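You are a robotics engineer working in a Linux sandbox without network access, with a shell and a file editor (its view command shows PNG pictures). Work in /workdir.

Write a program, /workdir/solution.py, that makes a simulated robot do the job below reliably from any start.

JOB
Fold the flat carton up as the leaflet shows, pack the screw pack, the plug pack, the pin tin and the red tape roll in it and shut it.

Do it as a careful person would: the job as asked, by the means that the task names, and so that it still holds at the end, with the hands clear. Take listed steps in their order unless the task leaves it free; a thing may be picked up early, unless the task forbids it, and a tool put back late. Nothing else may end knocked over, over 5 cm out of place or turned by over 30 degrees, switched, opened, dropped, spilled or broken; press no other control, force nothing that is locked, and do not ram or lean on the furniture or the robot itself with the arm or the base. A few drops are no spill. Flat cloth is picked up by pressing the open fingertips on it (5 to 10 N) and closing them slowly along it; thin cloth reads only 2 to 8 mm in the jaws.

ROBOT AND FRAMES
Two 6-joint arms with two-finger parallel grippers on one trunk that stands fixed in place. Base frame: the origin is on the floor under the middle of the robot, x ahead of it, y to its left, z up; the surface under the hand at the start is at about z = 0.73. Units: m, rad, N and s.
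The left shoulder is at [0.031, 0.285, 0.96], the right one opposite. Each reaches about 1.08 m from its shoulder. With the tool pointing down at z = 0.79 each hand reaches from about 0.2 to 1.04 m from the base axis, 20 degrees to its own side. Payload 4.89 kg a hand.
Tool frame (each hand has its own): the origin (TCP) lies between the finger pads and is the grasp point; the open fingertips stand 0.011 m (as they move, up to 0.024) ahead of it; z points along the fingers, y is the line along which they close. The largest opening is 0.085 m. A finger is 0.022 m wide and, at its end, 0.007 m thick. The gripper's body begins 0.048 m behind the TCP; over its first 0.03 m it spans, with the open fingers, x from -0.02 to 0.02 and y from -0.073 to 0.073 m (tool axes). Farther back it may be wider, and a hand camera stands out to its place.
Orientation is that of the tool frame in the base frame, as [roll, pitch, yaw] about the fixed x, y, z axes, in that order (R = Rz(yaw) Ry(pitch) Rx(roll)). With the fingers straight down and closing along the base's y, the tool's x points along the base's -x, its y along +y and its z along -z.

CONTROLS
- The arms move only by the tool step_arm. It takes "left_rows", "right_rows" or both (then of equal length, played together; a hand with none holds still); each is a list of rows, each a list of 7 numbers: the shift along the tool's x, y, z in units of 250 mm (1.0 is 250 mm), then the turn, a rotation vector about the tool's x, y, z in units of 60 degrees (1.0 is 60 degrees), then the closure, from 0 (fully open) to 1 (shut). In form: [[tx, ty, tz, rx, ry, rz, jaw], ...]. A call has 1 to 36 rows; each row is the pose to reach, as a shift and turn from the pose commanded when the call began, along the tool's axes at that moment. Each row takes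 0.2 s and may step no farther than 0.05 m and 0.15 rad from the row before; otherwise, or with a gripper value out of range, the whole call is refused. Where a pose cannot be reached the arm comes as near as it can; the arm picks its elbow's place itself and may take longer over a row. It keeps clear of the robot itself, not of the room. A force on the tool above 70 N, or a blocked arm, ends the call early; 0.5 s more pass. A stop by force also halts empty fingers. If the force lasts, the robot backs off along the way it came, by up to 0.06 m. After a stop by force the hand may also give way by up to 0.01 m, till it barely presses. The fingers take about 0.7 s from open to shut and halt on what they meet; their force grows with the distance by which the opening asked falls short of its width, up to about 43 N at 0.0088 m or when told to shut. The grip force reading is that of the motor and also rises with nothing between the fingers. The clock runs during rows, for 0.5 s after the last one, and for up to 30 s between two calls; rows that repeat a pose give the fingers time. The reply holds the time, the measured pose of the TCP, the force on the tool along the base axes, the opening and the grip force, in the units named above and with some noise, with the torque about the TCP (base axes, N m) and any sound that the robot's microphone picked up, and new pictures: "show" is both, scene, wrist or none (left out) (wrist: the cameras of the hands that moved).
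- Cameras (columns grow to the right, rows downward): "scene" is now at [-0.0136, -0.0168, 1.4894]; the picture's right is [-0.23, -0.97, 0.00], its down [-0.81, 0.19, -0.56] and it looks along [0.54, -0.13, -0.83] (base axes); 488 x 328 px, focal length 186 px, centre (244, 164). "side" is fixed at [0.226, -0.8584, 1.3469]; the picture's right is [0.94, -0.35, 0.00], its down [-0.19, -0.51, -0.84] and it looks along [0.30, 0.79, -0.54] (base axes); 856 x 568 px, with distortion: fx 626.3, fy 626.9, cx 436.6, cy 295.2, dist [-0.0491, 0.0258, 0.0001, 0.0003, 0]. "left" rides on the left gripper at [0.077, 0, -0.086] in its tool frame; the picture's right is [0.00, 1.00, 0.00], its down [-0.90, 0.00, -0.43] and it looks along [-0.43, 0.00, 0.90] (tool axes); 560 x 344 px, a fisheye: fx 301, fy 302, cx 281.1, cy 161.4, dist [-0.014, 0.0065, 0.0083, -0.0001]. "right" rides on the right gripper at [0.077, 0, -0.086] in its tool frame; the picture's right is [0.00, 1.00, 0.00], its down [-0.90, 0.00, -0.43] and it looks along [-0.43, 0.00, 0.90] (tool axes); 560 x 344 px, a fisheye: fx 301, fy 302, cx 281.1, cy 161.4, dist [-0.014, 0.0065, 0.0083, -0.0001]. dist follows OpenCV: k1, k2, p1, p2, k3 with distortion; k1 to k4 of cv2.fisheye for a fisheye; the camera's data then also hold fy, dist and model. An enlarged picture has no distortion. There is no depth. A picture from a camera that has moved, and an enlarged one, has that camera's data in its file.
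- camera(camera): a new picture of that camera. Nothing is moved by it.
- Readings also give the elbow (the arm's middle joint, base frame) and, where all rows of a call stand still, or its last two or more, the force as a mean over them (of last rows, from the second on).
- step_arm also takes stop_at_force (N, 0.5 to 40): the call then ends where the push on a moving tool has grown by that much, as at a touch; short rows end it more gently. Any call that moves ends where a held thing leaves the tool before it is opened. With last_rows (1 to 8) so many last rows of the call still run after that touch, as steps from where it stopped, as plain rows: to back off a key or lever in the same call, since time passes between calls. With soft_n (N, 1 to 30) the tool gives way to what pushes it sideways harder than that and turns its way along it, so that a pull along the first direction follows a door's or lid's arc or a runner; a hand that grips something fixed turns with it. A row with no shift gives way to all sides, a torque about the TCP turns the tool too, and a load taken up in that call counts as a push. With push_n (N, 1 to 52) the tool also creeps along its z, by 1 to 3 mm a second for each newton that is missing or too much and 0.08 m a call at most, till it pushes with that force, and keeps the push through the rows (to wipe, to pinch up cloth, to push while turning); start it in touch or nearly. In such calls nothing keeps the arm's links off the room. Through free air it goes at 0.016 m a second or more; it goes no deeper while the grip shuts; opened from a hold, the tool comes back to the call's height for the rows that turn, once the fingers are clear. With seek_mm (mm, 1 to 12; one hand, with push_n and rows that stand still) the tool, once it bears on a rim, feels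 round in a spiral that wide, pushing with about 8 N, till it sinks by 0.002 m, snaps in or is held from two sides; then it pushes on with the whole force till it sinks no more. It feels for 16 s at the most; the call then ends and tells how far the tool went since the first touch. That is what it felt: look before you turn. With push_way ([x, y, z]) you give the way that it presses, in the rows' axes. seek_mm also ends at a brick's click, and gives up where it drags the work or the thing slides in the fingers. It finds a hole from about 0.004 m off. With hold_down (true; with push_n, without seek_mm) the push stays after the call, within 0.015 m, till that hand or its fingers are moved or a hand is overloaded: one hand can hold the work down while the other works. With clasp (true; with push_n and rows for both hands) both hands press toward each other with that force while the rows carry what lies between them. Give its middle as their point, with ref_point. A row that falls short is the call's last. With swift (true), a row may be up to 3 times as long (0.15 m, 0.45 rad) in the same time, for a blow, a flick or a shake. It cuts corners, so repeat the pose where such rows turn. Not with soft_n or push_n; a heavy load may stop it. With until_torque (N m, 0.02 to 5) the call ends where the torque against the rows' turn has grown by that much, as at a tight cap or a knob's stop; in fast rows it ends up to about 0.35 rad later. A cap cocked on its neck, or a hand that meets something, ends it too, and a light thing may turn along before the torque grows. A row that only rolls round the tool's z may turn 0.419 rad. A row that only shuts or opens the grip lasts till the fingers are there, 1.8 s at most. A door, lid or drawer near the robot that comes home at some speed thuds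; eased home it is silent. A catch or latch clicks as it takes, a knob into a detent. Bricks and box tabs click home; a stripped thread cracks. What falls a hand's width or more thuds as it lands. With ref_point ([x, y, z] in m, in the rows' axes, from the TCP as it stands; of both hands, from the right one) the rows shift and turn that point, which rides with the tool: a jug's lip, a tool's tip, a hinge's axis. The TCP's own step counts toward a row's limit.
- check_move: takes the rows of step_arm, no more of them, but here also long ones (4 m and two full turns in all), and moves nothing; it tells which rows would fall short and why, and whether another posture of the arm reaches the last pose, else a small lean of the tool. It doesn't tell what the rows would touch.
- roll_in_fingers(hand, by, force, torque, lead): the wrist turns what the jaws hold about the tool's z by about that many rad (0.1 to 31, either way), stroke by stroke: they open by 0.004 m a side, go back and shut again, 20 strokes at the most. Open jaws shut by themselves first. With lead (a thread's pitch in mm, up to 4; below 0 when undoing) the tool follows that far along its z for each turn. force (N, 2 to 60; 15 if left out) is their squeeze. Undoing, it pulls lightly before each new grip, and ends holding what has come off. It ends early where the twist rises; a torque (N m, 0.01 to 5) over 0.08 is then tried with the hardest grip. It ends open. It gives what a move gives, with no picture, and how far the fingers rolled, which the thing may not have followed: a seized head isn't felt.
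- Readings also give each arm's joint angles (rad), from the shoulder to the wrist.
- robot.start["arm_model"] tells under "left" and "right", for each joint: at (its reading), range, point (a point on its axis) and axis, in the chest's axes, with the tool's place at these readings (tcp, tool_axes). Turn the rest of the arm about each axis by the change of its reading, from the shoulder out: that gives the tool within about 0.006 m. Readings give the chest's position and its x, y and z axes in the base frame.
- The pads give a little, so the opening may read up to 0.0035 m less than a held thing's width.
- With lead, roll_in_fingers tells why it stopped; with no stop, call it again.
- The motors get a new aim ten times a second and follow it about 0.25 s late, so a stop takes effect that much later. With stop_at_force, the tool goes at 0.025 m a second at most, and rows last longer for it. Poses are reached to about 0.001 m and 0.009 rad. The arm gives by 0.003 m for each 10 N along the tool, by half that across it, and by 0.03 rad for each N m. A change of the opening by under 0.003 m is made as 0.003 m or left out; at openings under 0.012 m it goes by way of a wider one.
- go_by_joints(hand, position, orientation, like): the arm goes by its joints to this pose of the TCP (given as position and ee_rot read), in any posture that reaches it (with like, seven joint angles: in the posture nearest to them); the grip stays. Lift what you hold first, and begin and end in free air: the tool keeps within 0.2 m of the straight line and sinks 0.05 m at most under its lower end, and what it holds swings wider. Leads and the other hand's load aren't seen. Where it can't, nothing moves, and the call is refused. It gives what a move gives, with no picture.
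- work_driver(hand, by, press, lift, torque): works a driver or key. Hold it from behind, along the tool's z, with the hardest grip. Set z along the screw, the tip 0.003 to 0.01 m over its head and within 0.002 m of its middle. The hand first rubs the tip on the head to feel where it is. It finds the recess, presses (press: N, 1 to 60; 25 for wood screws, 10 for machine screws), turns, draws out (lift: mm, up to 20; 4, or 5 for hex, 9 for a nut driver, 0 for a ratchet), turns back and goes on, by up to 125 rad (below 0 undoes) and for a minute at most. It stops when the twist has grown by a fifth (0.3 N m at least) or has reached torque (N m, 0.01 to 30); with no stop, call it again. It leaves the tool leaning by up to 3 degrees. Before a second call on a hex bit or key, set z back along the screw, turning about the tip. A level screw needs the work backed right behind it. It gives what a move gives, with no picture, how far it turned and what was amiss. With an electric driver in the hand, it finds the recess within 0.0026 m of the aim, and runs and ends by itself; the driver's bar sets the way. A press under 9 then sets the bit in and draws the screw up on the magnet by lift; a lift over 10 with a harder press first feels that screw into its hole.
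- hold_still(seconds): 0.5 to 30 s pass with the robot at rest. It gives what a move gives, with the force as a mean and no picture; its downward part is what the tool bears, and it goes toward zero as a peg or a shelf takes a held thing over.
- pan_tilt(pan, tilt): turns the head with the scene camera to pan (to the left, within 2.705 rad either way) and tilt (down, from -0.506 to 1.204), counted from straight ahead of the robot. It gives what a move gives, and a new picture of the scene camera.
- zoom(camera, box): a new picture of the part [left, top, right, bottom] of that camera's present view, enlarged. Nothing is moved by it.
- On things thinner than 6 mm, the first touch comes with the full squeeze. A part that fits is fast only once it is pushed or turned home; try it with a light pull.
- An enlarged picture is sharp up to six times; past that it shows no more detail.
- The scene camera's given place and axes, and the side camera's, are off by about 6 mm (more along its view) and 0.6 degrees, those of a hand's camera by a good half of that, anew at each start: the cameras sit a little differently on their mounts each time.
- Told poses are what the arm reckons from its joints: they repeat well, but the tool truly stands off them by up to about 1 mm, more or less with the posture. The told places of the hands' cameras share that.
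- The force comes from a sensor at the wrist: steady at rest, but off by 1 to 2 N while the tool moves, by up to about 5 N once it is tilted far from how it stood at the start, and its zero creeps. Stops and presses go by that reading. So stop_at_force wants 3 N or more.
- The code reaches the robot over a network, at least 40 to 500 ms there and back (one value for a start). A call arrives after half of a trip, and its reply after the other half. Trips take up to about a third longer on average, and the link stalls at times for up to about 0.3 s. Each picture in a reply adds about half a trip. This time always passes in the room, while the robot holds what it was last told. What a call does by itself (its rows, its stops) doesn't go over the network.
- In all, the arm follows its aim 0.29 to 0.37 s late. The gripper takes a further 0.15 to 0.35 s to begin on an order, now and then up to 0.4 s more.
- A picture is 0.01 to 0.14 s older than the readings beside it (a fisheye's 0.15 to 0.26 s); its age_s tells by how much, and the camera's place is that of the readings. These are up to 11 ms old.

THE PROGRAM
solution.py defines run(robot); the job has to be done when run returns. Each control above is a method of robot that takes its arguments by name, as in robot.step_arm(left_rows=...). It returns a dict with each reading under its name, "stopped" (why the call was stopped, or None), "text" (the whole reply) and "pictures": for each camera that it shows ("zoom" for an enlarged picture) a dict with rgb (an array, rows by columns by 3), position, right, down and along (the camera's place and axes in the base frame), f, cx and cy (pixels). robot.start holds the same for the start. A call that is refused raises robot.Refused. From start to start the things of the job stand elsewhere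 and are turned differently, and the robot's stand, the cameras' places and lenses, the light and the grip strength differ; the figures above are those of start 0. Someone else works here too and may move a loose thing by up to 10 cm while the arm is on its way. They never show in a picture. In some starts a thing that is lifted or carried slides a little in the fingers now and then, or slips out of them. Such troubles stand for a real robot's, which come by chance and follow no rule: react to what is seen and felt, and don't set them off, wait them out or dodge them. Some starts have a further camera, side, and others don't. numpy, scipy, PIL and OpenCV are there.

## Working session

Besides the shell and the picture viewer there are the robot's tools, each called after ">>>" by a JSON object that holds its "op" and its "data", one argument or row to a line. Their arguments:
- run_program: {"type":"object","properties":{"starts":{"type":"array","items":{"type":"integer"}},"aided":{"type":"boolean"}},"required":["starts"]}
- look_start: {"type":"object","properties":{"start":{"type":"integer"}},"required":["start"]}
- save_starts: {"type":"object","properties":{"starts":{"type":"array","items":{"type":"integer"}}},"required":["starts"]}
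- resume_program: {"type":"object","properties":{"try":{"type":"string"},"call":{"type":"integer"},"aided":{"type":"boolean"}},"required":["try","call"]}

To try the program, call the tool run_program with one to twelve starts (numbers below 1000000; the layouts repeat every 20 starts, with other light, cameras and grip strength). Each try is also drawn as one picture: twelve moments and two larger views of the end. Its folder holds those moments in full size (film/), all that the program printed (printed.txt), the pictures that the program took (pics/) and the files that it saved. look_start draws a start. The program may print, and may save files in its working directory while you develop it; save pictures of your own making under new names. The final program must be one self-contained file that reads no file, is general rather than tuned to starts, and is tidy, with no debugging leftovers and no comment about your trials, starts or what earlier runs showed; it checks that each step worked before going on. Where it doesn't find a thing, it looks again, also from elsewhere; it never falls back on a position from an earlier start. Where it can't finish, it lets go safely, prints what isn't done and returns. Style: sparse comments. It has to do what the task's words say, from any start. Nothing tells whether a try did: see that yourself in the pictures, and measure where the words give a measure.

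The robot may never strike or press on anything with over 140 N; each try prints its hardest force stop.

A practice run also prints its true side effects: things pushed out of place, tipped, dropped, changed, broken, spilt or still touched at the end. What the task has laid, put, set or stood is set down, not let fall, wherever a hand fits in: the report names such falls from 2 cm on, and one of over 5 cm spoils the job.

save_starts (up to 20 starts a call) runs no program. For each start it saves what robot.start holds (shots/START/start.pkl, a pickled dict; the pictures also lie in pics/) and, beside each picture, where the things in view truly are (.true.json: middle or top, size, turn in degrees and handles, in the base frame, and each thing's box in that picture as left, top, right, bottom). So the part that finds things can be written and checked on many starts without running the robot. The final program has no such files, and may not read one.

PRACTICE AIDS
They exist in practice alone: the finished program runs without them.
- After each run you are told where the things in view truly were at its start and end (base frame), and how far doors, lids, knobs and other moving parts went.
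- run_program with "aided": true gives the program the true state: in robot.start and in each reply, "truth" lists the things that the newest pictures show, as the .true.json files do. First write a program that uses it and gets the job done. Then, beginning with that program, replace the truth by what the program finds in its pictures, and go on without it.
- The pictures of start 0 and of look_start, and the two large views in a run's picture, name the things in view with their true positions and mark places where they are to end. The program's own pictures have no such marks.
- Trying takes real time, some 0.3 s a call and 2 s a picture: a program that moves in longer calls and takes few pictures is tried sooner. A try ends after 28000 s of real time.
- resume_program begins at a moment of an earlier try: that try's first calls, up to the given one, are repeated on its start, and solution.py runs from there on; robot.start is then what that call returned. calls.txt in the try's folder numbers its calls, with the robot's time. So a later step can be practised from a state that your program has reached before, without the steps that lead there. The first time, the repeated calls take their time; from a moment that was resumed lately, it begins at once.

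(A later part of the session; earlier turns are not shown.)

```bash
cd /workdir && cat src/job.py
```

```text
HELD = 40, 5  # angles of the back wall and the lid while the wings and the flap are folded


def on_panel(d, deg, length, lap):
    """Where the tip of an upright finger goes to hold a panel at this angle, lapping its edge."""
    e = swing(d, Z, deg)
    return length * e - HALF * swing(d, Z, deg + 90) - lap * (Z if deg < 90 else e)


def backing(points, m, R, thick=FINGER_T):
    """How far the fingers must back off along m to be just clear of these points."""
    q, w = points @ R, m @ R + 1e-9
    t = (q[None] - np.array([[-FINGER_W, -thick, -1], [FINGER_W, thick, 0]])[:, None]) / w
    enter, leave = t.min(0).max(1), t.max(0).min(1)
    return leave[enter < leave].max()


class Bench:
    """Knows where the carton is. Its frame has x along the front wall and y towards the lid.

    The hand at the front wall is called front, the one at the lid back."""
    LOOKOUTS = ((0.52, 0.17), (0.68, 0.30), (0.42, 0.34), (0.70, 0.15), (0.58, 0.48))

    def __init__(self, robot):
        self.A = Arms(robot)
        self.mounts = {h: np.zeros(6) for h in HANDS}
        self.angles, self.firm, self.loaded, self.mat_x = {}, set(), None, np.inf
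        self.set_carton(vec(0.5, 0, TABLE), np.pi)

    def set_carton(self, centre, yaw):
        self.c, self.yaw, self.C = np.array(centre, float), yaw, turn(Z, yaw)
        self.front, self.back = HANDS if self.C[1, 1] < 0 else HANDS[::-1]
        self.sides = (1, -1) if self.C[0, 0] > 0 else (-1, 1)  # far, near
        self.near = self.sides[1] * X
        self.upright = frame(-Z, self.near)

    def at(self, p, R, gap=0.0, x=0.0, y=0.0):
        """The pose that puts the point (x, y) of the fingertips' plane at p; p and R are in the carton's frame."""
        R = self.C @ R
        return Pose(self.c + self.C @ p - R @ vec(x, y, tip_reach(gap)), R, gap)

    def local(self, p):
        return (p - self.c) @ self.C

    def shift(self, h, d, gap=None):
        return self.A.aim[h].moved(self.C @ d, gap)

    def push(self, h):
        return -np.array(self.A.last[h + '_force']) @ self.C

    def play(self, paths, **options):
        why = self.A.play(paths, **options)
        if why:
            raise Trouble(why)

    def go(self, h, goals, step=0.03, angle=0.13):
        self.play({h: self.A.path(h, goals, step, angle)})

    def touch(self, h, goal, step=MM, force=3):
        """Feels its way towards goal and tells whether it met something."""
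        self.A.sync(h)
        return bool(self.A.play({h: self.A.path(h, goal, step)}, stop_at_force=force))

    def descend(self, h, goal, above):
        """Comes down to goal, where nothing should be in the way."""
        self.go(h, [goal.moved(above), goal.moved(0.65 * above)])
        if self.A.play({h: self.A.path(h, goal, 0.005)}, stop_at_force=7):
            raise Trouble('the hand met something on its way down')

    def grip(self, h, gap):
        self.go(h, [self.A.aim[h].moved(gap=gap)] * 3)
        return self.A.gap(h)

    def is_at(self, h, p, within):
        return np.linalg.norm(self.local(self.A.pose(h).tip()) - p) < within

    def top(self):
        return max(s[:, 2].max() for s in folded(self.c, self.yaw, self.angles))

    def route(self, h, goal):
        """A way to goal that keeps above the carton."""
        return [q.moved(max(self.top() + 0.06 - q.p[2], 0) * Z) for q in (self.A.aim[h], goal)] + [goal]

    def withdraw(self, hands=HANDS):
        """Puts down or lets go of what the hands hold and draws them back."""
        A = self.A
        for h in hands:
            A.sync(h)
            holds = h == self.loaded or (A.aim[h].gap == 0 and A.gap(h) > MM)
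            if h == self.loaded:
                self.touch(h, A.aim[h].moved((TABLE - A.aim[h].tip()[2]) * Z), 0.004)
                self.loaded = None
            if holds:
                A.play({h: [A.aim[h].moved(gap=min(A.gap(h) + 0.014, OPEN))] * 4})
            if holds or A.aim[h].tip()[2] < TABLE + 0.16:
                back = A.aim[h].moved(-0.08 * A.aim[h].R[:, 2])
                A.play({h: A.path(h, [back, back.moved(0.05 * Z)], 0.02)})

    def look(self, goals):
        """Takes the hands through lists of poses and returns their pictures."""
        goals = {h: [q.moved(gap=self.A.aim[h].gap) for q in g] if h == self.loaded else g for h, g in goals.items()}
        why = self.A.play({h: self.A.path(h, g + g[-1:] * 2, 0.04) for h, g in goals.items()}, show='wrist')
        if why:
            for h in goals:
                self.A.sync(h)
            self.A.play({h: [self.A.aim[h]] * 2 for h in goals}, show='wrist', tries=0)
        for h in goals:
            self.A.sync(h)
        poses = {h: self.A.pose(h) for h in HANDS}
        return [View(self.A.last['pictures'][h], h, poses, self.mat_x - 0.14) for h in goals]

    def look_out(self, x, y):
        return self.look({h: self.route(h, self.A.looking(h, vec(x, side * y, TABLE + 0.44), -Z, -X))
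                          for h, side in zip(HANDS, (1, -1))})

    def look_over(self, places, height=None):
        """Looks at the carton from the robot's side or, given a height, straight down on its middle line."""
        def pose(h, y):
            eye, along, top = 0.1 * self.near + vec(0, y, 0.26), swing(-Z, -self.near, 22), self.near
            if height:
                eye, along, top = vec(0, y, height), -Z, Y if h == self.front else -Y
            return self.A.looking(h, self.c + self.C @ eye, self.C @ along, self.C @ top)
        return self.look({h: self.route(h, pose(h, y)) for h, y in places.items()})

    def calibrate(self, views, z_spread):
        """Finds the flat carton and the errors of the hand cameras' mounts together."""
        def model(x):
            return folded(x[:3], x[3], {}), dict(zip(HANDS, x[4:].reshape(2, 6)))
        spread = [0.02, 0.02, z_spread, 0.05] + ([0.003] * 3 + [0.005] * 3) * 2
        x, _, share = fit(views, 'card', model, [*self.c, self.yaw] + [0] * 12, spread)
        self.set_carton(x[:3], x[3])
        self.mounts = model(x)[1]
        return share

    def find_carton(self):
        for lookout in self.LOOKOUTS:
            views = self.look_out(*lookout)
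            centre, yaw, self.mat_x = find_flat(views, self.mounts, TABLE + 0.013)
            self.set_carton(centre, yaw)
            if self.calibrate(views, 0.01) < 0.5:
                continue
            F, B = self.front, self.back
            views += self.look_over({F: -0.11, B: 0.24}, 0.25) + self.look_over({F: -0.08, B: 0.22})
            if self.calibrate(views, 0.01) < 0.7:
                continue
            self.go(F, self.at(0.015 * Z, self.upright, 0.02))
            self.touch(F, self.at(0.006 * Z, self.upright, 0.02), 0.003)
            if self.touch(F, self.at(-0.008 * Z, self.upright, 0.02)):
                self.c[2] = self.A.aim[F].tip()[2] - HALF
                self.calibrate(views, 0.0001)
                self.go(F, [self.shift(F, 0.05 * Z), self.at(vec(0, -0.12, 0.14), self.upright, OPEN)])
                return
        raise Trouble('the carton was not found')

    def measure(self, views, creases=()):
        """Returns the share of the carton's outline that these pictures bear out, and how far it has moved."""
        centre, yaw, angles, share = track(views, self.mounts, self.c, self.yaw, self.angles, self.firm, creases)
        moved = np.linalg.norm(centre - self.c)
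        if share > 0.45 or (share > 0.25 and moved > 0.03):
            self.set_carton(centre, yaw)
            self.angles = angles
        return share, moved

    def survey(self, places, *creases, height=None):
        """Measures where the carton is now, and how far these creases are bent."""
        for further, need in ((0, 0.65), (0, 0.6), (0.05, 0.6), (0, 0.55), (0.05, 0.5), (0.1, 0.45)):
            if need == 0.55:
                self.withdraw()
                creases = [name for name in PANELS if name in creases or (name in self.angles and name not in self.firm)]
                self.measure(self.look_out(self.c[0] + 0.03, 0.17))
            outward = {self.front: -further, self.back: further}
            views = self.look_over({h: y + outward[h] for h, y in places.items()}, height)
            share, moved = self.measure(views, creases)
            if share > need and moved < 0.03:
                return views
        raise Trouble('the carton is not seen as it should be')


class Folder(Bench):
    clicks = 0

    def rest_on(self, h, p, lean):
        """Brings the shut fingers to rest on this point of the carton, ready to press it down."""
        out = Y if h == self.back else -Y
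        R = frame(swing(-Z, -out, lean), out)
        self.go(h, [self.at(p + 0.14 * Z + 0.05 * out, R), self.at(p + 0.06 * Z, R)])
        if not (self.touch(h, self.at(p + 0.015 * Z, R), 0.005, 4) or self.touch(h, self.at(p - 0.003 * Z, R), 0.002, 4)):
            raise Trouble('the carton is not under the hand')

    def pin(self, y):
        for _ in range(4):
            if self.is_at(self.back, y * Y + 0.007 * Z, 0.009):
                return
            self.withdraw([self.back])
            self.rest_on(self.back, y * Y + 0.001 * Z, 32)
            self.survey({self.front: -0.11})
        raise Trouble('the carton could not be held down')

    def press(self, h, force=29):
        if -self.push(h)[2] < 10:
            self.A.sync(h)
        for _ in range(4):
            now = -self.push(h)[2]
            if now > 0.85 * force:
                break
            self.go(h, self.A.aim[h].moved(-(force - now) / 2200 * vec(0.15, 0, 1)), 0.004)

    def ease(self, h):
        if -self.push(h)[2] < 10:
            self.A.sync(h)
        self.go(h, self.A.aim[h].moved(self.A.pose(h).p - self.A.aim[h].p + MM * Z), 0.004)

    def catch_edge(self, edge, d, R, gap, x, force):
        """Stands the fingers beside the edge of a flat panel and presses them against it."""
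        h = self.front

        def beside(out, up):
            return self.at(edge + (out * d + up * Z) * MM, R, gap, x)
        # Coming from the card's side nudges away anything that lies close to the edge.
        self.go(h, [beside(-18, 100), beside(-18, 8), beside(10, 8), beside(4, 5)], 0.02)
        low = self.shift(h, 0.3 * MM * Z) if self.touch(h, beside(4, -5)) else beside(4, -1.5)
        self.press(self.back)
        self.go(h, [low] * 2)
        zero = self.push(h)
        self.go(h, self.shift(h, -5.5 * MM * d), 0.5 * MM)
        for _ in range(6):
            now = -(self.push(h) - zero) @ d
            if now > 0.85 * force:
                break
            self.go(h, self.shift(h, -min((force - now) / 3500, 1.5 * MM) * d), 0.5 * MM)

    def walk_down(self, d, x):
        """Rocks the hand so that each finger in turn holds the lifted edge while the other steps down past it."""
        h, out = self.front, self.C @ d
        side = np.sign(np.cross(Z, out) @ self.A.aim[h].R[:, 1])
        for corner, axis, deg in ((1, Z, 4), (1, out, 12), (1, Z, -4), (-1, Z, -4), (-1, out, -12), (-1, Z, 4)):
            a = self.A.aim[h]
            pivot = a.p + a.R @ vec(x, corner * (a.gap / 2 + FINGER_T), tip_reach(a.gap))
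            self.go(h, a.turned(pivot, turn(axis, side * rad(deg))), angle=0.05)

    def pry(self, name, hinge, d, length, force, rise, to):
        """Lifts a panel's edge by friction and swings the panel up. Returns the fingers' pose by its angle."""
        h, gap = self.front, 20 * MM
        R = frame(-Z, d) if d[1] else self.upright
        x = -FINGER_W * np.sign(R[:, 0] @ d)

        def finger(deg):
            return self.at(hinge + on_panel(d, deg, length, 7 * MM), R, gap, x)
        t, squeeze = self.angles.get(name, 0), np.zeros(3)
        if t > 40:
            t -= 20
            self.press(self.back)
            self.descend(h, finger(t), 0.09 * Z)
        else:
            t = np.degrees(np.arcsin(rise / length))
            self.catch_edge(hinge + length * d, d, R, gap, x, force)
            self.go(h, [self.shift(h, length * (swing(d, Z, k * t) - d) - k * MM * d) for k in (0.1, 0.3, 0.6, 1)])
            self.walk_down(d, x)
            squeeze = (self.A.aim[h].p - finger(t).p) @ self.C

        def pressing(deg):
            fade = np.clip((75 - deg) / 35, 0, 1)
            return finger(deg).moved(fade * self.C @ (squeeze @ d * swing(d, Z, deg - t) + squeeze[2] * Z))
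        self.go(h, [pressing(deg) for deg in np.arange(t + 4, to + 4, 4).clip(0, to)], 0.008)
        return finger

    def raise_side(self, s):
        """Card springs back, so it is bent well past upright and held there."""
        self.pin(0.025)
        finger = self.pry(('side', s), 86.5 * MM * s * X - 0.012 * Y, s * X, 50 * MM, 11, 10 * MM, 165)
        self.A.wait(6)
        self.go(self.front, [finger(t) for t in range(160, 69, -10)] + [finger(70).moved(0.06 * Z)], 0.015)
        self.ease(self.back)
        self.angles.update({('side', s): 92, ('front ear', s): -40, ('back ear', s): -40})

    def fold_ear(self, end, s, to, hold):
        h, out = (self.front, -Y) if end == 'front ear' else (self.back, Y)
        hinge = (87 * s * X + 75.5 * out + 9 * Z) * MM

        def finger(deg):
            n = swing(out, -s * X, deg + 90)
            back = HALF + FINGER_W * abs(n[0]) + FINGER_T * abs(n[1])
            return self.at(hinge + 42 * MM * swing(out, -s * X, deg) - back * n, self.upright)
        start = int(min(self.angles[end, s], -38) - 22)
        self.descend(h, finger(start), 0.08 * Z)
        self.go(h, [finger(t) for t in range(start + 5, to, 10)] + [finger(to)], 0.01)
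        if hold:
            self.A.wait(hold)
        self.go(h, [finger(t) for t in range(to, 44, -15)] + [finger(40), finger(40).moved(0.08 * Z)], 0.02)
        self.angles[end, s] = 85

    def fold_front_ear(self, s):
        self.pin(0.025)
        self.press(self.back, 20)
        self.fold_ear('front ear', s, 155, 0)
        self.ease(self.back)

    def fold_back_ear(self, s):
        self.hold_front()
        self.fold_ear('back ear', s, 160, 5)

    def raise_front(self):
        self.pin(0.06)
        finger = self.pry('front', -79 * MM * Y, -Y, 105.5 * MM, 9, 14 * MM, 97)
        self.go(self.front, [finger(t) for t in (80, 65, 50, 38)])
        self.go(self.front, self.shift(self.front, 0.06 * Z - 0.02 * Y))
        self.angles.update(front=40, top=0, inner=0)

    def roll_front(self):
        """Rolls the front wall over the ears: one finger leads the inner wall, the other ends behind the outer."""
        h, R = self.front, self.upright
        inner = np.sign(R[1, 1])

        def finger(front, top, wall, gap=0.05):
            t = front + top + wall
            p = (-79 * Y + 50 * swing(-Y, Z, front) + 7 * swing(-Y, Z, front + top)) * MM
            p = p + on_panel(-Y, t, 47.5 * MM, 10 * MM)
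            if t > 190:
                gap = min(gap, p[1] + 80.5 * MM + (265 - t) * 0.06 * MM)
            return self.at(p, R, gap, y=inner * (gap / 2 + FINGER_T * np.clip((190 - t) / 20, 0, 1)))
        way = (30, 0, 0), (88, 5, 5), (90, 45, 14), (90, 65, 14), (90, 80, 18), (90, 90, 40), (90, 90, 65)
        way = np.maximum(way, (0, self.angles['top'] - 8, self.angles['inner'] - 8))
        self.descend(h, finger(*way[0]), 0.05 * Z)
        for a, b in zip(way, way[1:]):
            self.go(h, [finger(*angles) for angles in blend(a, b, 8)], 0.012)

    def lock_front(self):
        """Rolls the double wall in, pinches it low down and presses its tabs into their slots."""
        A, h, R = self.A, self.front, self.upright

        def pinch(z, gap):
            return self.at(vec(0, -80.5, z) * MM, R, gap * MM, y=-np.sign(R[1, 1]) * max(gap, 10) * MM / 2)
        self.pin(0.06)
        self.press(self.back)
        A.heard = ''
        if self.angles['front'] < 78:
            self.roll_front()
        else:
            self.descend(h, pinch(6, 45), 0.09 * Z)
        self.angles.update(front=90, top=90, inner=90)
        self.press(self.back)
        self.go(h, [pinch(6, 30)] * 2)
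        self.go(h, [pinch(6, 20), pinch(6.5, 16), pinch(7, 12), pinch(7.5, 8), pinch(8, 0), pinch(8, 0)])
        foot = self.c + self.C @ vec(0, -80.5, 8) * MM
        for rocked in range(5):
            for lean in (8, 0):
                self.go(h, pinch(8, 0).turned(foot, turn(self.C @ X, rad(lean))), angle=0.04)
            if rocked and A.gap(h) < 9.8 * MM:
                break
        self.let_go_front()
        self.go(h, [self.at(vec(0, -73, z) * MM, R) for z in (66, 66, 66, 66, 55)])
        A.sync(h)
        for _ in range(7):
            self.go(h, self.shift(h, -3 * MM * Z), 1.5 * MM)
            if -self.push(h)[2] > 22:
                break
        self.go(h, self.shift(h, 0.05 * Z))
        self.clicks += A.heard.count('click')
        self.ease(self.back)

    def hold_front(self):
        h, p = self.front, vec(0, -75.7, 20) * MM
        if not (self.is_at(h, p, 0.008) and self.A.aim[h].gap == 0):
            self.go(h, self.route(h, self.at(p + 0.04 * Z, self.upright, 0.035)))
            if self.touch(h, self.at(p + 0.002 * Z, self.upright, 0.035), 0.005, 4):
                raise Trouble('the front wall is not where it was')
            self.go(h, [self.at(p, self.upright)] * 4)
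        if not 7 * MM < self.A.gap(h) < 13 * MM:
            raise Trouble('the front wall is not between the fingers')

    def let_go_front(self):
        self.grip(self.front, 0.03)
        self.go(self.front, self.shift(self.front, 0.08 * Z))

    def lid(self, back, lid=0):
        """The lid's crease, its direction and its inner normal, for these angles of the two back creases."""
        return (79 * Y + 50.2 * swing(Y, Z, back)) * MM, swing(Y, Z, back + lid), swing(Y, Z, back + lid + 90)

    def on_lid(self, back, lid, along, gap):
        o, e, _ = self.lid(back, lid)
        return self.at(o + along * MM * e, frame(-e, self.near), gap)

    def has_lid(self):
        return self.A.aim[self.back].gap == 0 and MM < self.A.gap(self.back) < 6 * MM

    def take_lid(self):
        """The back hand takes the lid by its end. While that lies flat, the front hand tips the tray to lift it."""
        A, F, B = self.A, self.front, self.back
        self.hold_front()
        slope = self.angles.get('back', 0), self.angles.get('lid', 0)
        if slope[0] > 15:
            self.go(B, self.route(B, self.on_lid(*slope, 240, 0.07)) + [self.on_lid(*slope, 165, 0.07)])
        else:
            level, pivot = A.aim[F], vec(0, -80.5 * MM, -HALF)

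            def tipped(deg):
                return level.turned(self.c + self.C @ pivot, turn(self.C @ X, rad(deg)))
            end, e = pivot + 0.400 * swing(Y, Z, 23.7), swing(Y, Z, 38)
            R = frame(-e, self.near)
            self.go(B, self.at(end + 0.06 * e + 0.02 * Z, R, 0.07))
            self.go(F, [tipped(t) for t in range(5, 26, 5)])
            self.go(B, self.at(end - 0.025 * e, R, 0.07), 0.015)
            shares = np.linspace(0.1, 1, 10)
            self.play({F: [tipped(25 * (1 - k)) for k in shares],
                       B: [A.aim[B].towards(self.on_lid(45, 0, 165, 0.03), k) for k in shares]})
        self.go(B, [self.on_lid(45, 0, 165, 0.03), self.on_lid(45, 0, 127, 0.024)], 0.01)
        self.go(B, [self.on_lid(45, 0, 127, 0)] * 3 + [self.on_lid(45, 0, 130, 0)])  # pulls the lid's crease straight
        if not self.has_lid():
            raise Trouble('the lid is not between the fingers')

    def raise_back(self):
        """Bends the back wall upright and lets it sink back to a slope, still held by the lid."""
        self.take_lid()
        self.go(self.back, [self.on_lid(*a, 130, 0) for a in blend((45, 0), (90, 0), 9)])
        self.A.wait(4)
        self.go(self.back, [self.on_lid(*a, 130, 0) for a in blend((90, 0), HELD, 6)])
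        for gap in (0.01, 0):
            self.grip(self.back, gap)
        self.angles.update(back=HELD[0], lid=HELD[1])
        self.let_go_front()

    def fold_wing(self, s):
        """A slanting finger slips under the wing from the side and straightens as the wing comes up."""
        if not self.has_lid():
            self.raise_back()
            self.survey({self.front: 0})
        h, d = self.front, s * X
        o, e, n = self.lid(*HELD)
        o = o + 82 * MM * d + 106 * MM * e + (self.local(self.A.aim[self.back].tip()) - o) @ n * n

        def finger(deg):
            R = frame(swing(-n, -d, np.interp(deg, (10, 70), (22, 0))), self.near)
            a, m = swing(d, n, deg), swing(d, n, deg - 90)
            card = o + np.arange(0, 42.3, 0.2)[:, None] * MM * a + HALF * m
            tip = o + np.interp(deg, (0, 30, 70, 100, 140), (45, 37, 32, 32, 27)) * MM * a
            return self.at(tip + backing(card - tip, m, R) * m, R)
        start = finger(0).moved(self.C @ (-0.007 * n))
        self.go(h, [start.moved(self.C @ v) for v in (0.025 * d + 0.06 * (Z - Y), 0.025 * d, 0 * d)])
        self.go(h, [finger(t) for t in range(0, 171, 5)], 0.012)
        self.A.wait(7)
        self.go(h, [self.shift(h, 0.05 * n + 0.012 * d), self.shift(h, 0.09 * n + 0.012 * d)], 0.01)
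        self.angles['wing', s] = 93

    def fold_flap(self):
        h, (back, lid) = self.back, HELD

        def bent(lower, deg, gap=0.0, beyond=7):
            o, e, n = self.lid(back - lower, lid)
            a = swing(e, n, deg)
            return self.at(o + 147.9 * MM * e + beyond * MM * a, frame(-a, self.near), gap)
        if not self.has_lid():
            self.raise_back()
        self.hold_front()
        self.grip(h, 0.014)
        self.go(h, bent(0, 0, 0.014), 0.012)
        self.go(h, [bent(0, 0)] * 3)
        self.go(h, [bent(*a) for a in blend((0, 0), (22, 115), 20)])
        self.go(h, [bent(*a) for a in blend((22, 115), (6, 55), 10)])
        self.angles.update(back=33, lid=0, flap=55 * self.has_lid())
        self.go(h, [bent(6, 55, 0.04)] * 3 + [bent(6, 55, 0.06, 70)])
        self.let_go_front()

    def lid_finger(self, back, lid, along, lean):
        """The open hand with its upper finger on the lid; without along, the lower one backs the back wall."""
        o, e, n = self.lid(back, lid)
        R, gap = frame(swing(-Z, -Y, lean), self.near), 0.07
        card = o + np.arange(149.0)[:, None] * MM * e - HALF * n
        if along:
            tip, m = o + along * MM * e, -n
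        else:
            tip, m = (81 * MM - (gap + FINGER_T / 2) * np.cos(rad(lean))) * Y, Z
        tip = tip + backing(card - tip, m, R, FINGER_T / 2) * m
        return self.at(tip, R, gap, y=np.sign(R[2, 1]) * (gap + FINGER_T) / 2)

    def lower_lid(self):
        F, B = self.front, self.back
        self.rest_on(F, vec(0, -76 * MM, 0.051), 35)
        self.press(F, 22)
        way = (22, 0, 128, 45), (60, 5, 128, 45), (90, 15, 70, 45), (90, 35, 65, 40), (90, 55, 68, 32)
        start = self.lid_finger(*way[0])
        self.go(B, self.route(B, start.moved(0.09 * self.C @ swing(Y, Z, 45))) + [start])
        for a, b in zip(way, way[1:]):
            self.go(B, [self.lid_finger(*k) for k in blend(a, b, 8)], 0.015)
        self.go(B, self.lid_finger(90, 63, 0, 30), 0.004)

    def tuck_flap(self):
        F, B, R = self.front, self.back, frame(-Z, -Y)

        def finger(lid, flap):
            o, e, n = self.lid(90, lid)
            return self.at(o + 147.9 * MM * e + 31 * MM * swing(e, n, flap) + HALF * swing(e, n, flap - 90), R, x=-FINGER_W)
        self.ease(F)
        self.go(F, [self.shift(F, -0.04 * Y + 0.02 * Z), self.at(vec(0, -0.135, 0.13), R), finger(62, 30)])
        self.A.sync(F)
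        self.go(F, [finger(62, flap) for flap in range(35, 106, 5)])
        lids = np.arange(64, 77, 2)
        self.play({B: [self.lid_finger(90, lid + 1, 0, 30) for lid in lids],
                   F: [finger(lid, 105 - (lid - 62) * 0.2) for lid in lids]})
        self.go(B, [self.lid_finger(90, lid, 0, 30) for lid in (79, 81)])
        self.go(F, self.shift(F, -0.05 * Y + 0.03 * Z))
        self.go(B, [self.lid_finger(90, lid, 0, 30) for lid in range(82, 95, 2)])
        self.A.wait(3)
        self.go(B, self.shift(B, 0.1 * swing(Z, Y, 20)))
        self.angles.update(back=89, lid=91, flap=88)
```

```bash
cd /workdir && cat src/carton.py src/items.py src/dbg.py res.py; cat sum.sh lg.sh
```

```text
def blank():
    """The carton's panels: parent, a point of the crease, the way out from it, and the outline, in mm.

    x runs along the front wall and y towards the lid, from the middle of the bottom."""
    def across(*half):
        return list(half) + [(-x, y) for x, y in half]
    panels = {
        'bottom': (None, 0, Y, across((86.5, -79), (86.5, 79))),
        'front': ('bottom', -79 * Y, -Y, across((87.8, -79), (87.8, -129))),
        'top': ('front', -129 * Y, -Y, across((84, -129), (84, -136))),
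        'inner': ('top', -136 * Y, -Y, across((84, -136), (81.2, -184.5))),
        'back': ('bottom', 79 * Y, Y, across((86.5, 79), (86.5, 129.2))),
        'lid': ('back', 129.2 * Y, Y, across((83, 129.2), (83, 277.5))),
        'flap': ('lid', 277.1 * Y, Y, across((77.5, 277.1), (66, 319.1)))}
    for s in (1, -1):
        def mirrored(*points):
            return [(s * x, y) for x, y in points]
        side = 'side', s
        panels['tab', s] = 'inner', 0, -Y, mirrored((31, -184), (64, -184), (63, -187.5), (32, -187.5))
        panels[side] = 'bottom', 86.5 * s * X, s * X, mirrored((86.5, -77), (136.7, -77), (136.7, 77), (86.5, 77))
        panels['front ear', s] = side, -75.6 * Y, -Y, mirrored((90, -76), (134.8, -76), (134.8, -116), (124.4, -136), (90, -136))
        panels['back ear', s] = side, 75.6 * Y, Y, mirrored((90, 76), (134.7, 76), (134.7, 113), (124.4, 133.2), (90, 133.2))
        panels['wing', s] = 'lid', 82 * s * X, s * X, mirrored((82, 135), (99, 143), (113.5, 160), (124.2, 182),
                                                               (124.2, 255), (82, 270))
    return panels


PANELS = blank()


def folded(centre, yaw, angles):
    """The panels as solids in the base frame, for creases bent by these angles in degrees."""
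    placed, solids = {None: (turn(Z, yaw), centre)}, []
    for name, (parent, crease, out, outline) in PANELS.items():
        R, p = placed[parent]
        if angles.get(name):
            Q = turn(np.cross(out, Z), rad(angles[name]))
            R, p = R @ Q, p + R @ (crease - Q @ crease) * MM
        placed[name] = R, p
        solids.append(np.array([(x, y, z) for x, y in outline for z in (-1.5, 1.5)]) * MM @ R.T + p)
    return solids


def find_flat(views, mounts, z):
    """The place and turn at which the flat carton best matches these pictures, and the mat's middle in x."""
    cell = 0.004
    grid = np.stack(np.meshgrid(np.arange(-0.1, 1.2, cell), np.arange(-0.8, 0.8, cell), [z], indexing='ij'), -1)[:, :, 0]

    def from_above(images):
        return sum(cv2.remap(np.float32(image), np.float32(view.project(grid, mounts[view.hand])), None, cv2.INTER_LINEAR)
                   for view, image in zip(views, images))
    card = from_above(view.votes(view.seen) for view in views)
    mat = cv2.erode(from_above(view.mask('mat') & view.seen for view in views), np.ones((3, 3), np.uint8))
    best = (-np.inf, None, None)
    for yaw in rad(np.arange(0, 360, 2.0)):
        shape = np.zeros((181, 181), np.uint8)
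        for s in folded(np.zeros(3), yaw, {}):
            cv2.fillConvexPoly(shape, cv2.convexHull(np.int32(16 * (90 + s[:, 1::-1] / cell))), 1, shift=4)
        shape = 2 * np.float32(shape) - cv2.dilate(shape, np.ones((9, 9), np.uint8))
        _, score, _, (j, i) = cv2.minMaxLoc(cv2.matchTemplate(card, shape, cv2.TM_CCORR))
        if score > best[0]:
            best = score, grid[i + 90, j + 90], yaw
    return *best[1:], np.percentile(np.append(grid[mat > 0.9, 0], 0.4), 4) + 0.147


def track(views, mounts, centre, yaw, angles, firm, creases):
    """Fits a partly folded carton, starting from what is expected.

    The firm creases keep their angles; those in creases may stand at any."""
    angles = dict.fromkeys(creases, 0) | angles
    votes = [view.votes(view.draw(folded(centre, yaw, angles), mounts[view.hand])) for view in views]
    names = [name for name in angles if name not in firm]
    x, axes = vec(*centre[:2], yaw, *(angles[name] for name in names)), np.eye(3 + len(names))

    def model(x):
        return folded(vec(x[0], x[1], centre[2]), x[2], angles | dict(zip(names, x[3:]))), mounts

    def cover(x):
        solids = model(x)[0]
        return sum(vote[view.draw(solids, mounts[view.hand])].sum() for view, vote in zip(views, votes))

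    def scan(x):
        for name in creases:
            axis = axes[3 + names.index(name)]
            tries = np.arange(-60 if 'ear' in name[0] else 0, 131, 3)
            x = x - x * axis + axis * max(tries, key=lambda a: cover(x - x * axis + a * axis) - 3 * abs(a - angles[name]))
        return x

    def slide(x):
        best = cover(x)
        for step in (0.04, 0.02, 0.008, 0.004):
            moves = [step * vec(*k) * (1, 1, 4) @ axes[:3] for k in itertools.product((-1, 0, 1), repeat=3)]
            while max(scores := [cover(x + m) for m in moves]) > best:
                best, x = max(scores), x + moves[np.argmax(scores)]
        return x
    stayed = scan(x)
    fits = [fit(views, 'card', model, guess, [0.01, 0.01, 0.05] + [4] * len(names), (8, 5, 3, 2))
            for guess in (stayed, slide(scan(slide(stayed))))]
    x, _, share = max(fits, key=lambda f: f[2])
    return vec(x[0], x[1], centre[2]), x[2], angles | dict(zip(names, x[3:])), share


# Length, width and height; a round thing has no length.
ITEMS = {'screw pack': (0.056, 0.040, 0.020), 'plug pack': (0.058, 0.042, 0.020),
         'pin tin': (None, 0.048, 0.019), 'red tape roll': (None, 0.050, 0.019)}
UNDERSIDES = {'pin tin': 'bare metal'}


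def item_shape(name):
    """The corners of the part of a thing that has its colour."""
    length, width, height = ITEMS[name]
    if length:
        ring = np.array([(x, y) for x in (-length, length) for y in (-width, width)]) / 2
    else:
        ring = width / 2 * np.array([(np.cos(a), np.sin(a)) for a in rad(np.arange(0, 360, 15))])
    return np.array([(x, y, z) for x, y in ring for z in (height / 2, 0.003 if name == 'pin tin' else -height / 2)])


def spots(view, name, colour, mount, z):
    """Roughly where a picture may show a thing: each place with how likely it looks."""
    mask = cv2.morphologyEx(opened(view.mask(colour)), cv2.MORPH_CLOSE, np.ones((5, 5), np.uint8))
    for blob in cv2.findContours(mask, cv2.RETR_LIST, cv2.CHAIN_APPROX_SIMPLE)[0]:
        middle, size, _ = cv2.minAreaRect(blob)
        p = view.on_plane(vec(*middle), z, mount)
        if min(size) > 6 and abs(p[1]) < 0.8 and cv2.contourArea(blob, True) < 0:
            whole = view.draw([item_shape(name) + p], mount)
            share = cv2.contourArea(cv2.convexHull(blob)) / (whole.sum() + 1)
            if 0.3 < share < 1.7 and max(size) < 2.2 * np.sqrt(whole.sum()):
                yield (view.hsv[..., 2] * mask)[whole].mean() / max(share, 1) ** 2, p


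def item_pose(views, name, colour, mounts, near):
    """The middle and the axes of a thing that lies near this place, and how well its outline fits."""
    shape = item_shape(name)

    def axes(x):
        return Rot.from_rotvec([x[3], x[4], 0]).as_matrix() @ turn(Z, x[5])

    def model(x):
        return [shape @ axes(x).T + x[:3]], mounts

    def best_of(guesses):
        spread = [0.02, 0.02, 0.006, 0.4, 0.4, 0.8]
        return max((fit(views, colour, model, guess, spread, (14, 8, 4, 2)) for guess in guesses), key=lambda f: f[2])
    yaws = rad([0, 45, 90, 135] if ITEMS[name][0] else [0])
    x, _, share = best_of([*near, *tilt, yaw] for yaw in yaws for tilt in rad([(0, 0), (18, 0), (-18, 0), (0, 18), (0, -18)]))
    if share < 0.7:
        steep = best_of([*(near + 0.014 * Z), tilt * np.cos(way), tilt * np.sin(way), way + yaw]
                        for tilt in rad([50, 90]) for way in rad(np.arange(0, 360, 45)) for yaw in yaws[::2])
        if steep[2] > share + 0.1:
            x, _, share = steep
    return x[:3], axes(x), share


def clearance(pose, points):
    """How far the hand stays from these points."""
    boxes = hand_boxes(pose.gap)
    beyond = np.abs(((points - pose.p) @ pose.R)[:, None] - boxes[:, 0]) - boxes[:, 1]
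    return (np.linalg.norm(beyond.clip(0), axis=2) + beyond.max(2).clip(None, 0)).min()


def filled(solids):
    """Points all over convex solids."""
    shares = np.linspace(0, 1, 25)[:, None, None, None]
    points = np.vstack([(shares * s[:, None] + (1 - shares) * s).reshape(-1, 3) for s in solids])
    return points[np.unique(points // 0.005, axis=0, return_index=True)[1]]


# ---- practice only ----
import sys as _sys, time as _time, pickle as _pickle, base64 as _b64
_LOG = open('log.txt', 'w')
TRUTH = {}
SNAP = set()
NCALL = [0]
def log(*a):
    print(*a, file=_LOG, flush=True)
def short(k):
    return ''.join(w[0] for w in k[0].split()) + '+-'[k[1] < 0] if isinstance(k, tuple) else k[:2]
def tname(k):
    if isinstance(k, tuple):
        return ('right ' if k[1] > 0 else 'left ') + ('lid wing' if k[0] == 'wing' else k[0])
    return {'front': 'front wall', 'top': 'wall top', 'inner': 'inner wall', 'back': 'back wall', 'lid': 'lid', 'flap': 'lid flap', 'bottom': '-'}[k]
def take_truth(r):
    for t in r.get('truth') or []:
        TRUTH[t['name'].replace('flat carton ', '')] = t
def truth_line(J):
    t = TRUTH.get('flat carton')
    if not t: return ''
    d = (np.array(t['centre']) - J.c) @ J.C * 1000
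    s = f"true-est=({d[0]:.1f},{d[1]:.1f},{(t['yaw'] - np.degrees(J.yaw) + 180) % 360 - 180:.1f})" + (f" tilt{t['tilt']}" if t['tilt'] else '')
    return s + ' ' + ' '.join(f"{short(k)}={TRUTH[tname(k)]['now']:.0f}" for k in PANELS if k[0] != 'tab' and abs(TRUTH.get(tname(k), {}).get('now', 0)) > 1.5)
def debug(J, robot):
    A = J.A
    take_truth(robot.start)
    cam = 'side' if 'side' in robot.start['pictures'] else 'scene'
    for name in ('step_arm', 'hold_still', 'zoom', 'camera'):
        def wrap(f):
            def g(**kw):
                NCALL[0] += 1
                r = f(**kw); take_truth(r); return r
            return g
        setattr(robot, name, wrap(getattr(robot, name)))
    pic = robot.start['pictures'][cam]
    def snap():
        q = (J.c + J.C @ vec(0, 0.04, 0.05) - pic['position']) @ np.column_stack([pic['right'], pic['down'], pic['along']])
        u, v, w = pic['cx'] + pic['f'] * q[0] / q[2], pic['cy'] + pic['f'] * q[1] / q[2], pic['f'] * 0.24 / q[2]
        H, W = pic['rgb'].shape[:2]
        robot.zoom(camera=getattr(J, 'cam', cam), box=[int(max(u - w, 0)), int(max(v - .8 * w, 0)), int(min(u + w, W)), int(min(v + .8 * w, H))])
        log(f'      snap #{NCALL[0]}', truth_line(J))
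    J.snap = snap
    play, depth = A.play, [0]
    def logged(paths, *args, **kw):
        f, names = _sys._getframe(1), []
        while f and f.f_code.co_name != 'run':
            if f.f_code.co_name not in ('go', 'play', 'logged', '<lambda>', 'w', 'wm'): names.append(f'{f.f_code.co_name}:{f.f_lineno}')
            f = f.f_back
        want = {h: p[-1] for h, p in paths.items()}
        n = max(len(p) for p in paths.values())
        clear = min(apart(*[paths[h][min(i, len(paths[h]) - 1)] if h in paths else A.aim[h] for h in HANDS]) for i in range(n))
        why = play(paths, *args, **kw)
        s = f"#{NCALL[0]} t={A.last['time']:.0f} {'<'.join(names[:2])}"
        for h in paths:
            q = A.pose(h)
            s += f" | {'F' if h == J.front else 'B'} tip={np.round(J.local(q.tip()) * 1000, 1).tolist()} F={np.round(J.push(h)).astype(int).tolist()} gap={q.gap * 1000:.1f}"
            e, a = np.linalg.norm(q.p - want[h].p) * 1000, np.degrees(np.linalg.norm(rotvec(q.R.T @ want[h].R)))
            if e > 2 or a > 1.5: s += f' ERR={e:.0f}mm,{a:.0f}d'
        for h in HANDS:
            if h not in paths and np.linalg.norm(J.push(h)) > 4: s += f" oF={np.round(J.push(h)).astype(int).tolist()}"
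        if clear < 0.02: s += f' CLEAR={clear * 1000:.0f}'
        keys = ('time', 'left', 'right', 'chest', 'head', 'truth', 'picture')
        more = [l[:150] for l in A.last['text'].splitlines() if l.strip() and not l.startswith(keys)]
        more += [l[:200] for l in A.last['text'].splitlines() if 'out of reach' in l]
        log(s, *(['STOP ' + why[:60]] if why else more))
        if SNAP & {n.split(':')[0] for n in names[:1]}: snap()
        return why
    A.play = logged
    measure = J.measure
    def wm(*a):
        c0, y0 = J.c.copy(), J.yaw
        out = measure(*a)
        d = J.local(c0) * -1000
        log(f"   SURVEY moved=({d[0]:.1f},{d[1]:.1f},{np.degrees(J.yaw - y0):.1f}) share={out[0]:.2f}", ' '.join(f'{short(k)}={v:.0f}' for k, v in J.angles.items() if k not in J.firm), '||', truth_line(J))
        save(J)
        return out
    J.measure = wm
    find = J.find_item
    def wf(name):
        m, R = find(name); h = J.packer; t = TRUTH.get(name)
        log('   ITEM', name, h, np.round(m, 3), f'tilt {np.degrees(np.arccos(R[2, 2])):.0f} share {SHARE[0]:.2f}', t and (np.round((t['centre'] - m) * 1000, 1), t['tilt']))
        return m, R
    J.find_item = wf
    gf = J.grasp_for
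    def wg(*a):
        q, room = gf(*a); log(f'   GRASP room={room * 1000:.0f} yaw={np.degrees(np.arctan2(q.R[1, 0], -q.R[0, 0])):.0f} gap={q.gap * 1000:.0f}'); return q, room
    J.grasp_for = wg
SHARE = [0]
_fit = fit
def fit(*a, **k):
    r = _fit(*a, **k); SHARE[0] = r[2]; return r
STATES = {}
def save(J):
    STATES[NCALL[0]] = {k: __import__('copy').deepcopy(v) for k, v in J.__dict__.items() if k != 'A' and not callable(v)}, {h: (q.p, q.R, q.gap) for h, q in J.A.aim.items()}, J.A.camera
    _pickle.dump(STATES, open('states.pkl', 'wb'))
def restore(J, blob, n):
    d, aims, J.A.camera = _pickle.loads(_b64.b64decode(blob))
    J.__dict__.update(d); J.A.aim = {h: Pose(*a) for h, a in aims.items()}; NCALL[0] = n
def balls(q):
    w = q.gap / 2
    b = [(0, s * (w + 0.004), z, 0.012) for s in (1, -1) for z in (0.005, -0.015)] + [(0, s * (0.02 + 0.7 * w), -0.055, 0.022) for s in (1, -1)]
    b += [(0, 0, z, 0.042) for z in (-0.1, -0.14, -0.18, -0.22)] + [(0, 0, -0.26, 0.06), (0.077, 0, -0.095, 0.025)]
    b = np.array(b); return b[:, :3] @ q.R.T + q.p, b[:, 3]
def apart(a, b):
    (p, r), (q, s) = balls(a), balls(b)
    return (np.linalg.norm(p[:, None] - q[None], axis=2) - r[:, None] - s[None]).min()
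_init = Job.__init__
def _new(self, robot):
    _init(self, robot); debug(self, robot); JOB.append(self)
JOB = []
Job.__init__ = _new
_print = print
def print(*a, **k):
    if 'file' not in k:
        import traceback
        log('PRINT', *a)
        if _sys.exc_info()[0] and 'Stopped' in a[0]: log(traceback.format_exc())
        a = (' '.join(map(str, a))[:110],)
    _print(*a, **k)
_run = run
def run(robot):
    _run(robot); J = JOB[0]
    log('END', truth_line(J), items_line(J))
def items_line(J):
    return ' '.join(f"{n[:4]}={np.round(J.local(np.array(TRUTH[n]['centre'])) * 1000).astype(int).tolist()},{TRUTH[n]['tilt']}" for n in ITEMS if n in TRUTH)
"""res.py RUN CALL  < body   -> exp.py that resumes at the state saved at this (logged) call; prints the call number to resume from"""
import sys,pickle,base64,re
from lib import measured
run,c=sys.argv[1],int(sys.argv[2])
S=pickle.load(open(f'runs/{run}/states.pkl','rb')); M,pic=measured(run)
import os,json,cv2
cam='side' if os.path.exists(f'runs/{run}/pics/000_side.png') else 'scene'
from vis import load
p=load(f'runs/{run}/pics/000_{cam}.png'); side={k:(list(map(float,p[k])) if k in('position','right','down','along') else float(p[k])) for k in ('position','right','down','along','f','cx','cy')}|{'rgb':p['rgb'].shape}
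body=''.join('    '+l for l in sys.stdin.read().splitlines(True))
open('exp.py','w').write(f"BLOB = {base64.b64encode(pickle.dumps(S[c]))!r}\ndef run(robot):\n    P = robot.start['pictures']; one = next(iter(P.values()))\n    for h in HANDS: P.setdefault(h, one)\n    P['side'] = {side!r}; P['side']['rgb'] = np.zeros(P['side']['rgb'])\n    J = Job(robot); restore(J, BLOB, {c}); J.cam = {cam!r}\n    F, B = J.front, J.back; far, near = J.sides\n{body}\n    log('END', truth_line(J), items_line(J))\n")
t=re.search(rf'#{c} t=(\d+)',open(f'runs/{run}/log.txt').read()).group(1)
print('t',t,'pic',pic.get(c)); print([l[:70] for l in open(f'runs/{run}/calls.txt') if re.match(rf'\s*({c-1}|{c}|{c+1})\b',l)])
#!/bin/bash
for r in runs/$1_*; do r=${r#runs/}; echo "== $r"; bash lg.sh $r ${2:-170} | sed 's/fr=[0-9]* to=[0-9]* in=[0-9]* //; s/s[+-]=9[01] fe[+-]=[0-9]* //g' | grep -v "ITEM" | head -${3:-14}; grep -h "ITEM" runs/$r/log.txt | awk '{printf "%s ", $0}' | grep -oE "share [0-9.]+" | tr '\n' ' '; grep -h GRASP runs/$r/log.txt | tr -s ' ' | tr '\n' ' '; echo; done
#!/bin/bash
# short digest of a run's log
grep -nE "PRINT|ITEM|END|Traceback|Error|out of reach|CLEAR=-|CLEAR=[0-4]$|limit|share=0\.[0-6]|moved=\(-?[0-9]{2}|,-?[0-9]{2}\.[0-9],-?[0-9.]+\) share" runs/$1/log.txt | cut -c1-${2:-190}
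```

```bash
cd /workdir && grep -n "SURVEY\|ITEM\|GRASP\|PRINT" runs/055_start102/log.txt | tail -28 | cut -c1-230; grep -n "^#16[0-9] \|^#17[0-9] \|^#18[0-9] " runs/055_start102/log.txt | cut -c1-170; ls runs | tail -8
```

```text
50:   SURVEY moved=(1.8,-0.2,0.5) share=0.99 s-=95 fe-=-40 s+=94 fe+=-39 be+=-40 be-=-41 || true-est=(-0.9,-0.7,0.1) s+=94 fe+=-39 be+=-39 s-=94 fe-=-40 be-=-40
58:   SURVEY moved=(-2.3,0.9,-1.4) share=0.95 fe+=84 s-=94 fe-=-40 s+=89 be+=-40 be-=-41 || true-est=(-0.1,0.0,-0.5) s+=89 fe+=83 be+=-39 s-=94 fe-=-40 be-=-40
66:   SURVEY moved=(0.9,0.7,0.8) share=0.99 fe-=84 fe+=84 s-=89 s+=89 be+=-40 be-=-41 || true-est=(-0.0,-0.4,-0.3) s+=89 fe+=83 be+=-39 s-=88 fe-=82 be-=-40
72:   SURVEY moved=(0.7,-0.1,-0.1) share=1.00 fe-=84 fe+=84 s-=88 s+=89 be+=-39 be-=-40 || true-est=(-0.8,-0.3,-0.3) s+=89 fe+=83 be+=-39 s-=88 fe-=82 be-=-40
92:   SURVEY moved=(-0.1,0.6,-0.3) share=0.99 fr=43 fe-=84 fe+=84 s-=86 s+=88 be+=-39 be-=-40 to=1 in=2 || true-est=(0.0,0.3,0.0) fr=42 s+=87 fe+=83 be+=-39 s-=86 fe-=82 be-=-40
118:   SURVEY moved=(0.6,-0.6,0.1) share=0.98 fr=90 fe-=85 fe+=85 s-=88 s+=91 be+=-39 be-=-39 to=90 in=90 || true-est=(-0.3,-0.1,-0.0) fr=90 to=94 in=85 s+=91 fe+=90 be+=-39 s-=91 fe-=90 be-=-40
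121:   SURVEY moved=(-0.3,-0.6,-0.1) share=0.98 be+=-38 be-=-40 || true-est=(-0.0,0.6,0.1) fr=90 to=94 in=85 s+=91 fe+=90 be+=-39 s-=91 fe-=90 be-=-40
130:   SURVEY moved=(-0.1,0.4,0.1) share=0.97 be+=84 be-=-39 || true-est=(0.1,0.2,-0.1) fr=90 to=94 in=86 s+=91 fe+=90 be+=95 s-=91 fe-=90 be-=-40
136:   SURVEY moved=(0.2,0.0,0.1) share=1.00 be-=84 be+=84 || true-est=(-0.1,0.2,-0.1) fr=90 to=94 in=86 s+=91 fe+=90 be+=95 s-=91 fe-=90 be-=94
150:   SURVEY moved=(0.9,-0.7,0.3) share=0.96 be-=84 be+=85 ba=38 li=5 || true-est=(-1.7,-0.4,-0.4) fr=89 to=92 in=87 ba=37 li=8 s+=91 fe+=90 be+=95 s-=91 fe-=90 be-=93
155:   SURVEY moved=(-1.0,-0.1,-0.3) share=0.99 w+=99 be-=84 be+=85 ba=38 li=7 || true-est=(-0.6,-0.3,-0.2) fr=89 to=92 in=87 ba=36 li=9 s+=91 fe+=90 be+=95 w+=99 s-=91 fe-=90 be-=93
160:   SURVEY moved=(1.1,0.5,0.2) share=0.99 w-=99 w+=99 be-=84 be+=85 ba=38 li=7 || true-est=(-1.7,-0.9,-0.4) fr=89 to=92 in=87 ba=37 li=8 s+=91 fe+=90 be+=95 w+=99 s-=91 fe-=90 be-=93 w-=98
173:   SURVEY moved=(-1.6,0.5,0.4) share=0.91 w-=99 w+=103 be-=84 be+=85 ba=32 li=6 fl=55 || true-est=(-0.4,-0.4,0.1) fr=89 to=91 in=88 ba=37 li=10 fl=53 s+=91 fe+=90 be+=95 w+=99 s-=91 fe-=90 be-=93 w-=98
177:   ITEM screw pack left [0.489 0.411 0.752] tilt 2 share 0.41 (array([ 0.5,  1. , -0. ]), 0)
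178:   GRASP room=80 yaw=-10 gap=58
190:   SURVEY moved=(-0.9,-0.7,-0.0) share=0.95 w-=100 w+=103 be-=84 be+=86 ba=31 li=6 fl=55 || true-est=(0.6,0.4,0.2) fr=89 to=91 in=88 ba=28 li=10 fl=53 s+=91 fe+=90 be+=95 w+=99 s-=91 fe-=90 be-=93 w-=98
194:   ITEM plug pack left [0.368 0.331 0.758] tilt 22 share 0.34 (array([ 2.2, -0.3, -6.2]), 0)
195:   GRASP room=29 yaw=-11 gap=60
207:   SURVEY moved=(0.4,-0.2,0.1) share=0.97 w-=100 w+=103 be-=84 be+=87 ba=32 li=7 fl=55 || true-est=(0.2,0.6,0.1) fr=89 to=91 in=88 ba=28 li=10 fl=53 s+=91 fe+=90 be+=95 w+=99 s-=91 fe-=90 be-=93 w-=98
211:   ITEM pin tin right [ 0.511 -0.291  0.752] tilt 5 share 0.99 (array([-0.9, -0.3, -1.4]), 0)
212:   GRASP room=74 yaw=-15 gap=66
224:   SURVEY moved=(1.2,1.0,0.1) share=1.00 w-=101 w+=103 be-=84 be+=87 ba=31 li=7 fl=55 || true-est=(-1.0,-0.4,-0.0) fr=89 to=91 in=88 ba=28 li=10 fl=53 s+=91 fe+=90 be+=95 w+=99 s-=91 fe-=90 be-=93 w-=98
228:   ITEM red tape roll right [ 0.581 -0.179  0.752] tilt 18 share 1.00 (array([-2.3,  0. , -1.2]), 0)
229:   GRASP room=38 yaw=-0 gap=68
241:   SURVEY moved=(0.1,-0.3,-0.0) share=0.98 w-=101 w+=103 be-=84 be+=87 ba=31 li=7 fl=55 || true-est=(-1.1,-0.1,-0.0) fr=89 to=91 in=88 ba=28 li=10 fl=53 s+=91 fe+=90 be+=95 w+=99 s-=91 fe-=90 be-=93 w-=98
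243:   SURVEY moved=(-0.8,0.2,-0.2) share=0.92 w-=101 w+=102 be-=84 be+=88 ba=30 li=9 fl=55 || true-est=(-0.3,-0.4,0.2) fr=89 to=91 in=88 ba=28 li=10 fl=53 s+=91 fe+=90 be+=95 w+=99 s-=91 fe-=90 be-=93 w-=98
264:   SURVEY moved=(0.2,0.1,0.1) share=0.97 li=92 ba=86 w-=101 w+=102 be-=84 be+=88 fl=88 || true-est=(-0.8,0.5,0.1) fr=89 to=90 in=89 ba=88 li=95 fl=85 s+=91 fe+=90 be+=90 w+=98 s-=91 fe-=90 be-=90 w-=97
265:PRINT The carton is folded, packed and shut.
165:#160 t=454 fold_flap:926<attempt:1180 | B tip=[0.6, 227.3, 141.4] F=[-2, 1, 2] gap=14.1
166:#161 t=456 fold_flap:927<attempt:1180 | B tip=[0.5, 227.3, 141.2] F=[-1, 1, 2] gap=2.7
167:#162 t=462 fold_flap:928<attempt:1180 | B tip=[0.5, 258.0, 77.7] F=[1, 0, -2] gap=2.7 CLEAR=7
168:#163 t=464 fold_flap:929<attempt:1180 | B tip=[0.5, 235.3, 127.3] F=[0, 0, 0] gap=2.7 CLEAR=16
169:#164 t=466 fold_flap:931<attempt:1180 | B tip=[0.4, 230.6, 191.2] F=[1, 0, 1] gap=60.8
170:#165 t=468 grip:542<let_go_front:843 | F tip=[0.3, -75.5, 21.1] F=[0, 0, 0] gap=30.4
171:#166 t=470 let_go_front:844<fold_flap:932 | F tip=[0.2, -76.0, 100.8] F=[0, 0, 1] gap=30.4
172:#167 t=472 look:573<look_over:594 | F tip=[-29.9, -100.2, 159.3] F=[0, 0, 0] gap=84.7 | B tip=[-28.0, 280.3, 158.6] F=[0, 0, 0] gap=85.0
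174:#168 t=477 park:1017<examine:1023 | F tip=[112.3, -342.6, 257.1] F=[0, 0, 0] gap=84.7
175:#169 t=480 look:573<examine:1026 | B tip=[-47.8, 450.2, 183.6] F=[0, 0, 0] gap=85.0
176:#170 t=484 look:573<examine:1026 | B tip=[-47.1, 450.1, 183.5] F=[0, 0, 0] gap=85.0
179:#171 t=489 look:573<take:1082 | B tip=[-45.7, 446.0, 58.0] F=[0, 0, 0] gap=58.5
180:#172 t=491 take:1087<pack:1170 | B tip=[-46.4, 445.9, 36.8] F=[0, 0, 0] gap=58.5
181:#173 t=494 touch:533<take:1088 | B tip=[-45.4, 447.3, 8.0] F=[0, 0, 0] gap=58.5
182:#174 t=496 grip:542<take:1092 | B tip=[-45.2, 446.0, 4.9] F=[0, 0, 0] gap=39.9
183:#176 t=509 carry:1139<pack:1171 | B tip=[-36.2, -28.2, 80.1] F=[0, 0, 1] gap=39.9
184:#177 t=511 look:573<set_down:1146 | B tip=[-36.3, -28.1, 80.2] F=[1, 0, 1] gap=39.9
185:#178 t=513 set_down:1151<pack:1172 | B tip=[-37.4, -29.5, 69.2] F=[0, 0, 1] gap=39.9
186:#179 t=517 touch:533<set_down:1152 | B tip=[-37.0, -29.1, 7.9] F=[0, 0, 0] gap=39.9 ERR=5mm,0d STOP stopped in row 17 (left hand): the force on the tool changed
187:#180 t=519 grip:542<set_down:1155 | B tip=[-37.1, -29.1, 9.6] F=[0, 0, 0] gap=50.5
188:#181 t=521 set_down:1157<pack:1172 | B tip=[-37.2, -29.1, 109.5] F=[0, 0, 1] gap=50.5
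189:#182 t=526 look:573<look_over:594 | B tip=[-27.9, -0.5, 159.9] F=[0, 0, 1] gap=85.0
191:#183 t=529 park:1017<examine:1023 | F tip=[113.5, -341.7, 257.1] F=[0, 0, 0] gap=84.7
192:#184 t=532 look:573<examine:1026 | B tip=[-143.4, 338.1, 181.4] F=[0, -1, -1] gap=85.0
193:#185 t=536 look:573<examine:1026 | B tip=[-143.4, 338.0, 181.6] F=[1, 0, 0] gap=85.0
196:#186 t=542 look:573<take:1082 | B tip=[-138.6, 330.7, 63.7] F=[1, 0, 0] gap=60.0
197:#187 t=544 take:1087<pack:1170 | B tip=[-140.5, 335.3, 42.0] F=[1, 0, 0] gap=60.0
198:#188 t=546 touch:533<take:1088 | B tip=[-143.0, 339.8, 14.8] F=[0, 0, 0] gap=60.0
199:#189 t=549 grip:542<take:1092 | B tip=[-143.2, 340.4, 11.6] F=[1, 0, 0] gap=42.6
053_start118
054_start100
055_start100
055_start101
055_start102
055_start109
055_start113
055_start118
```

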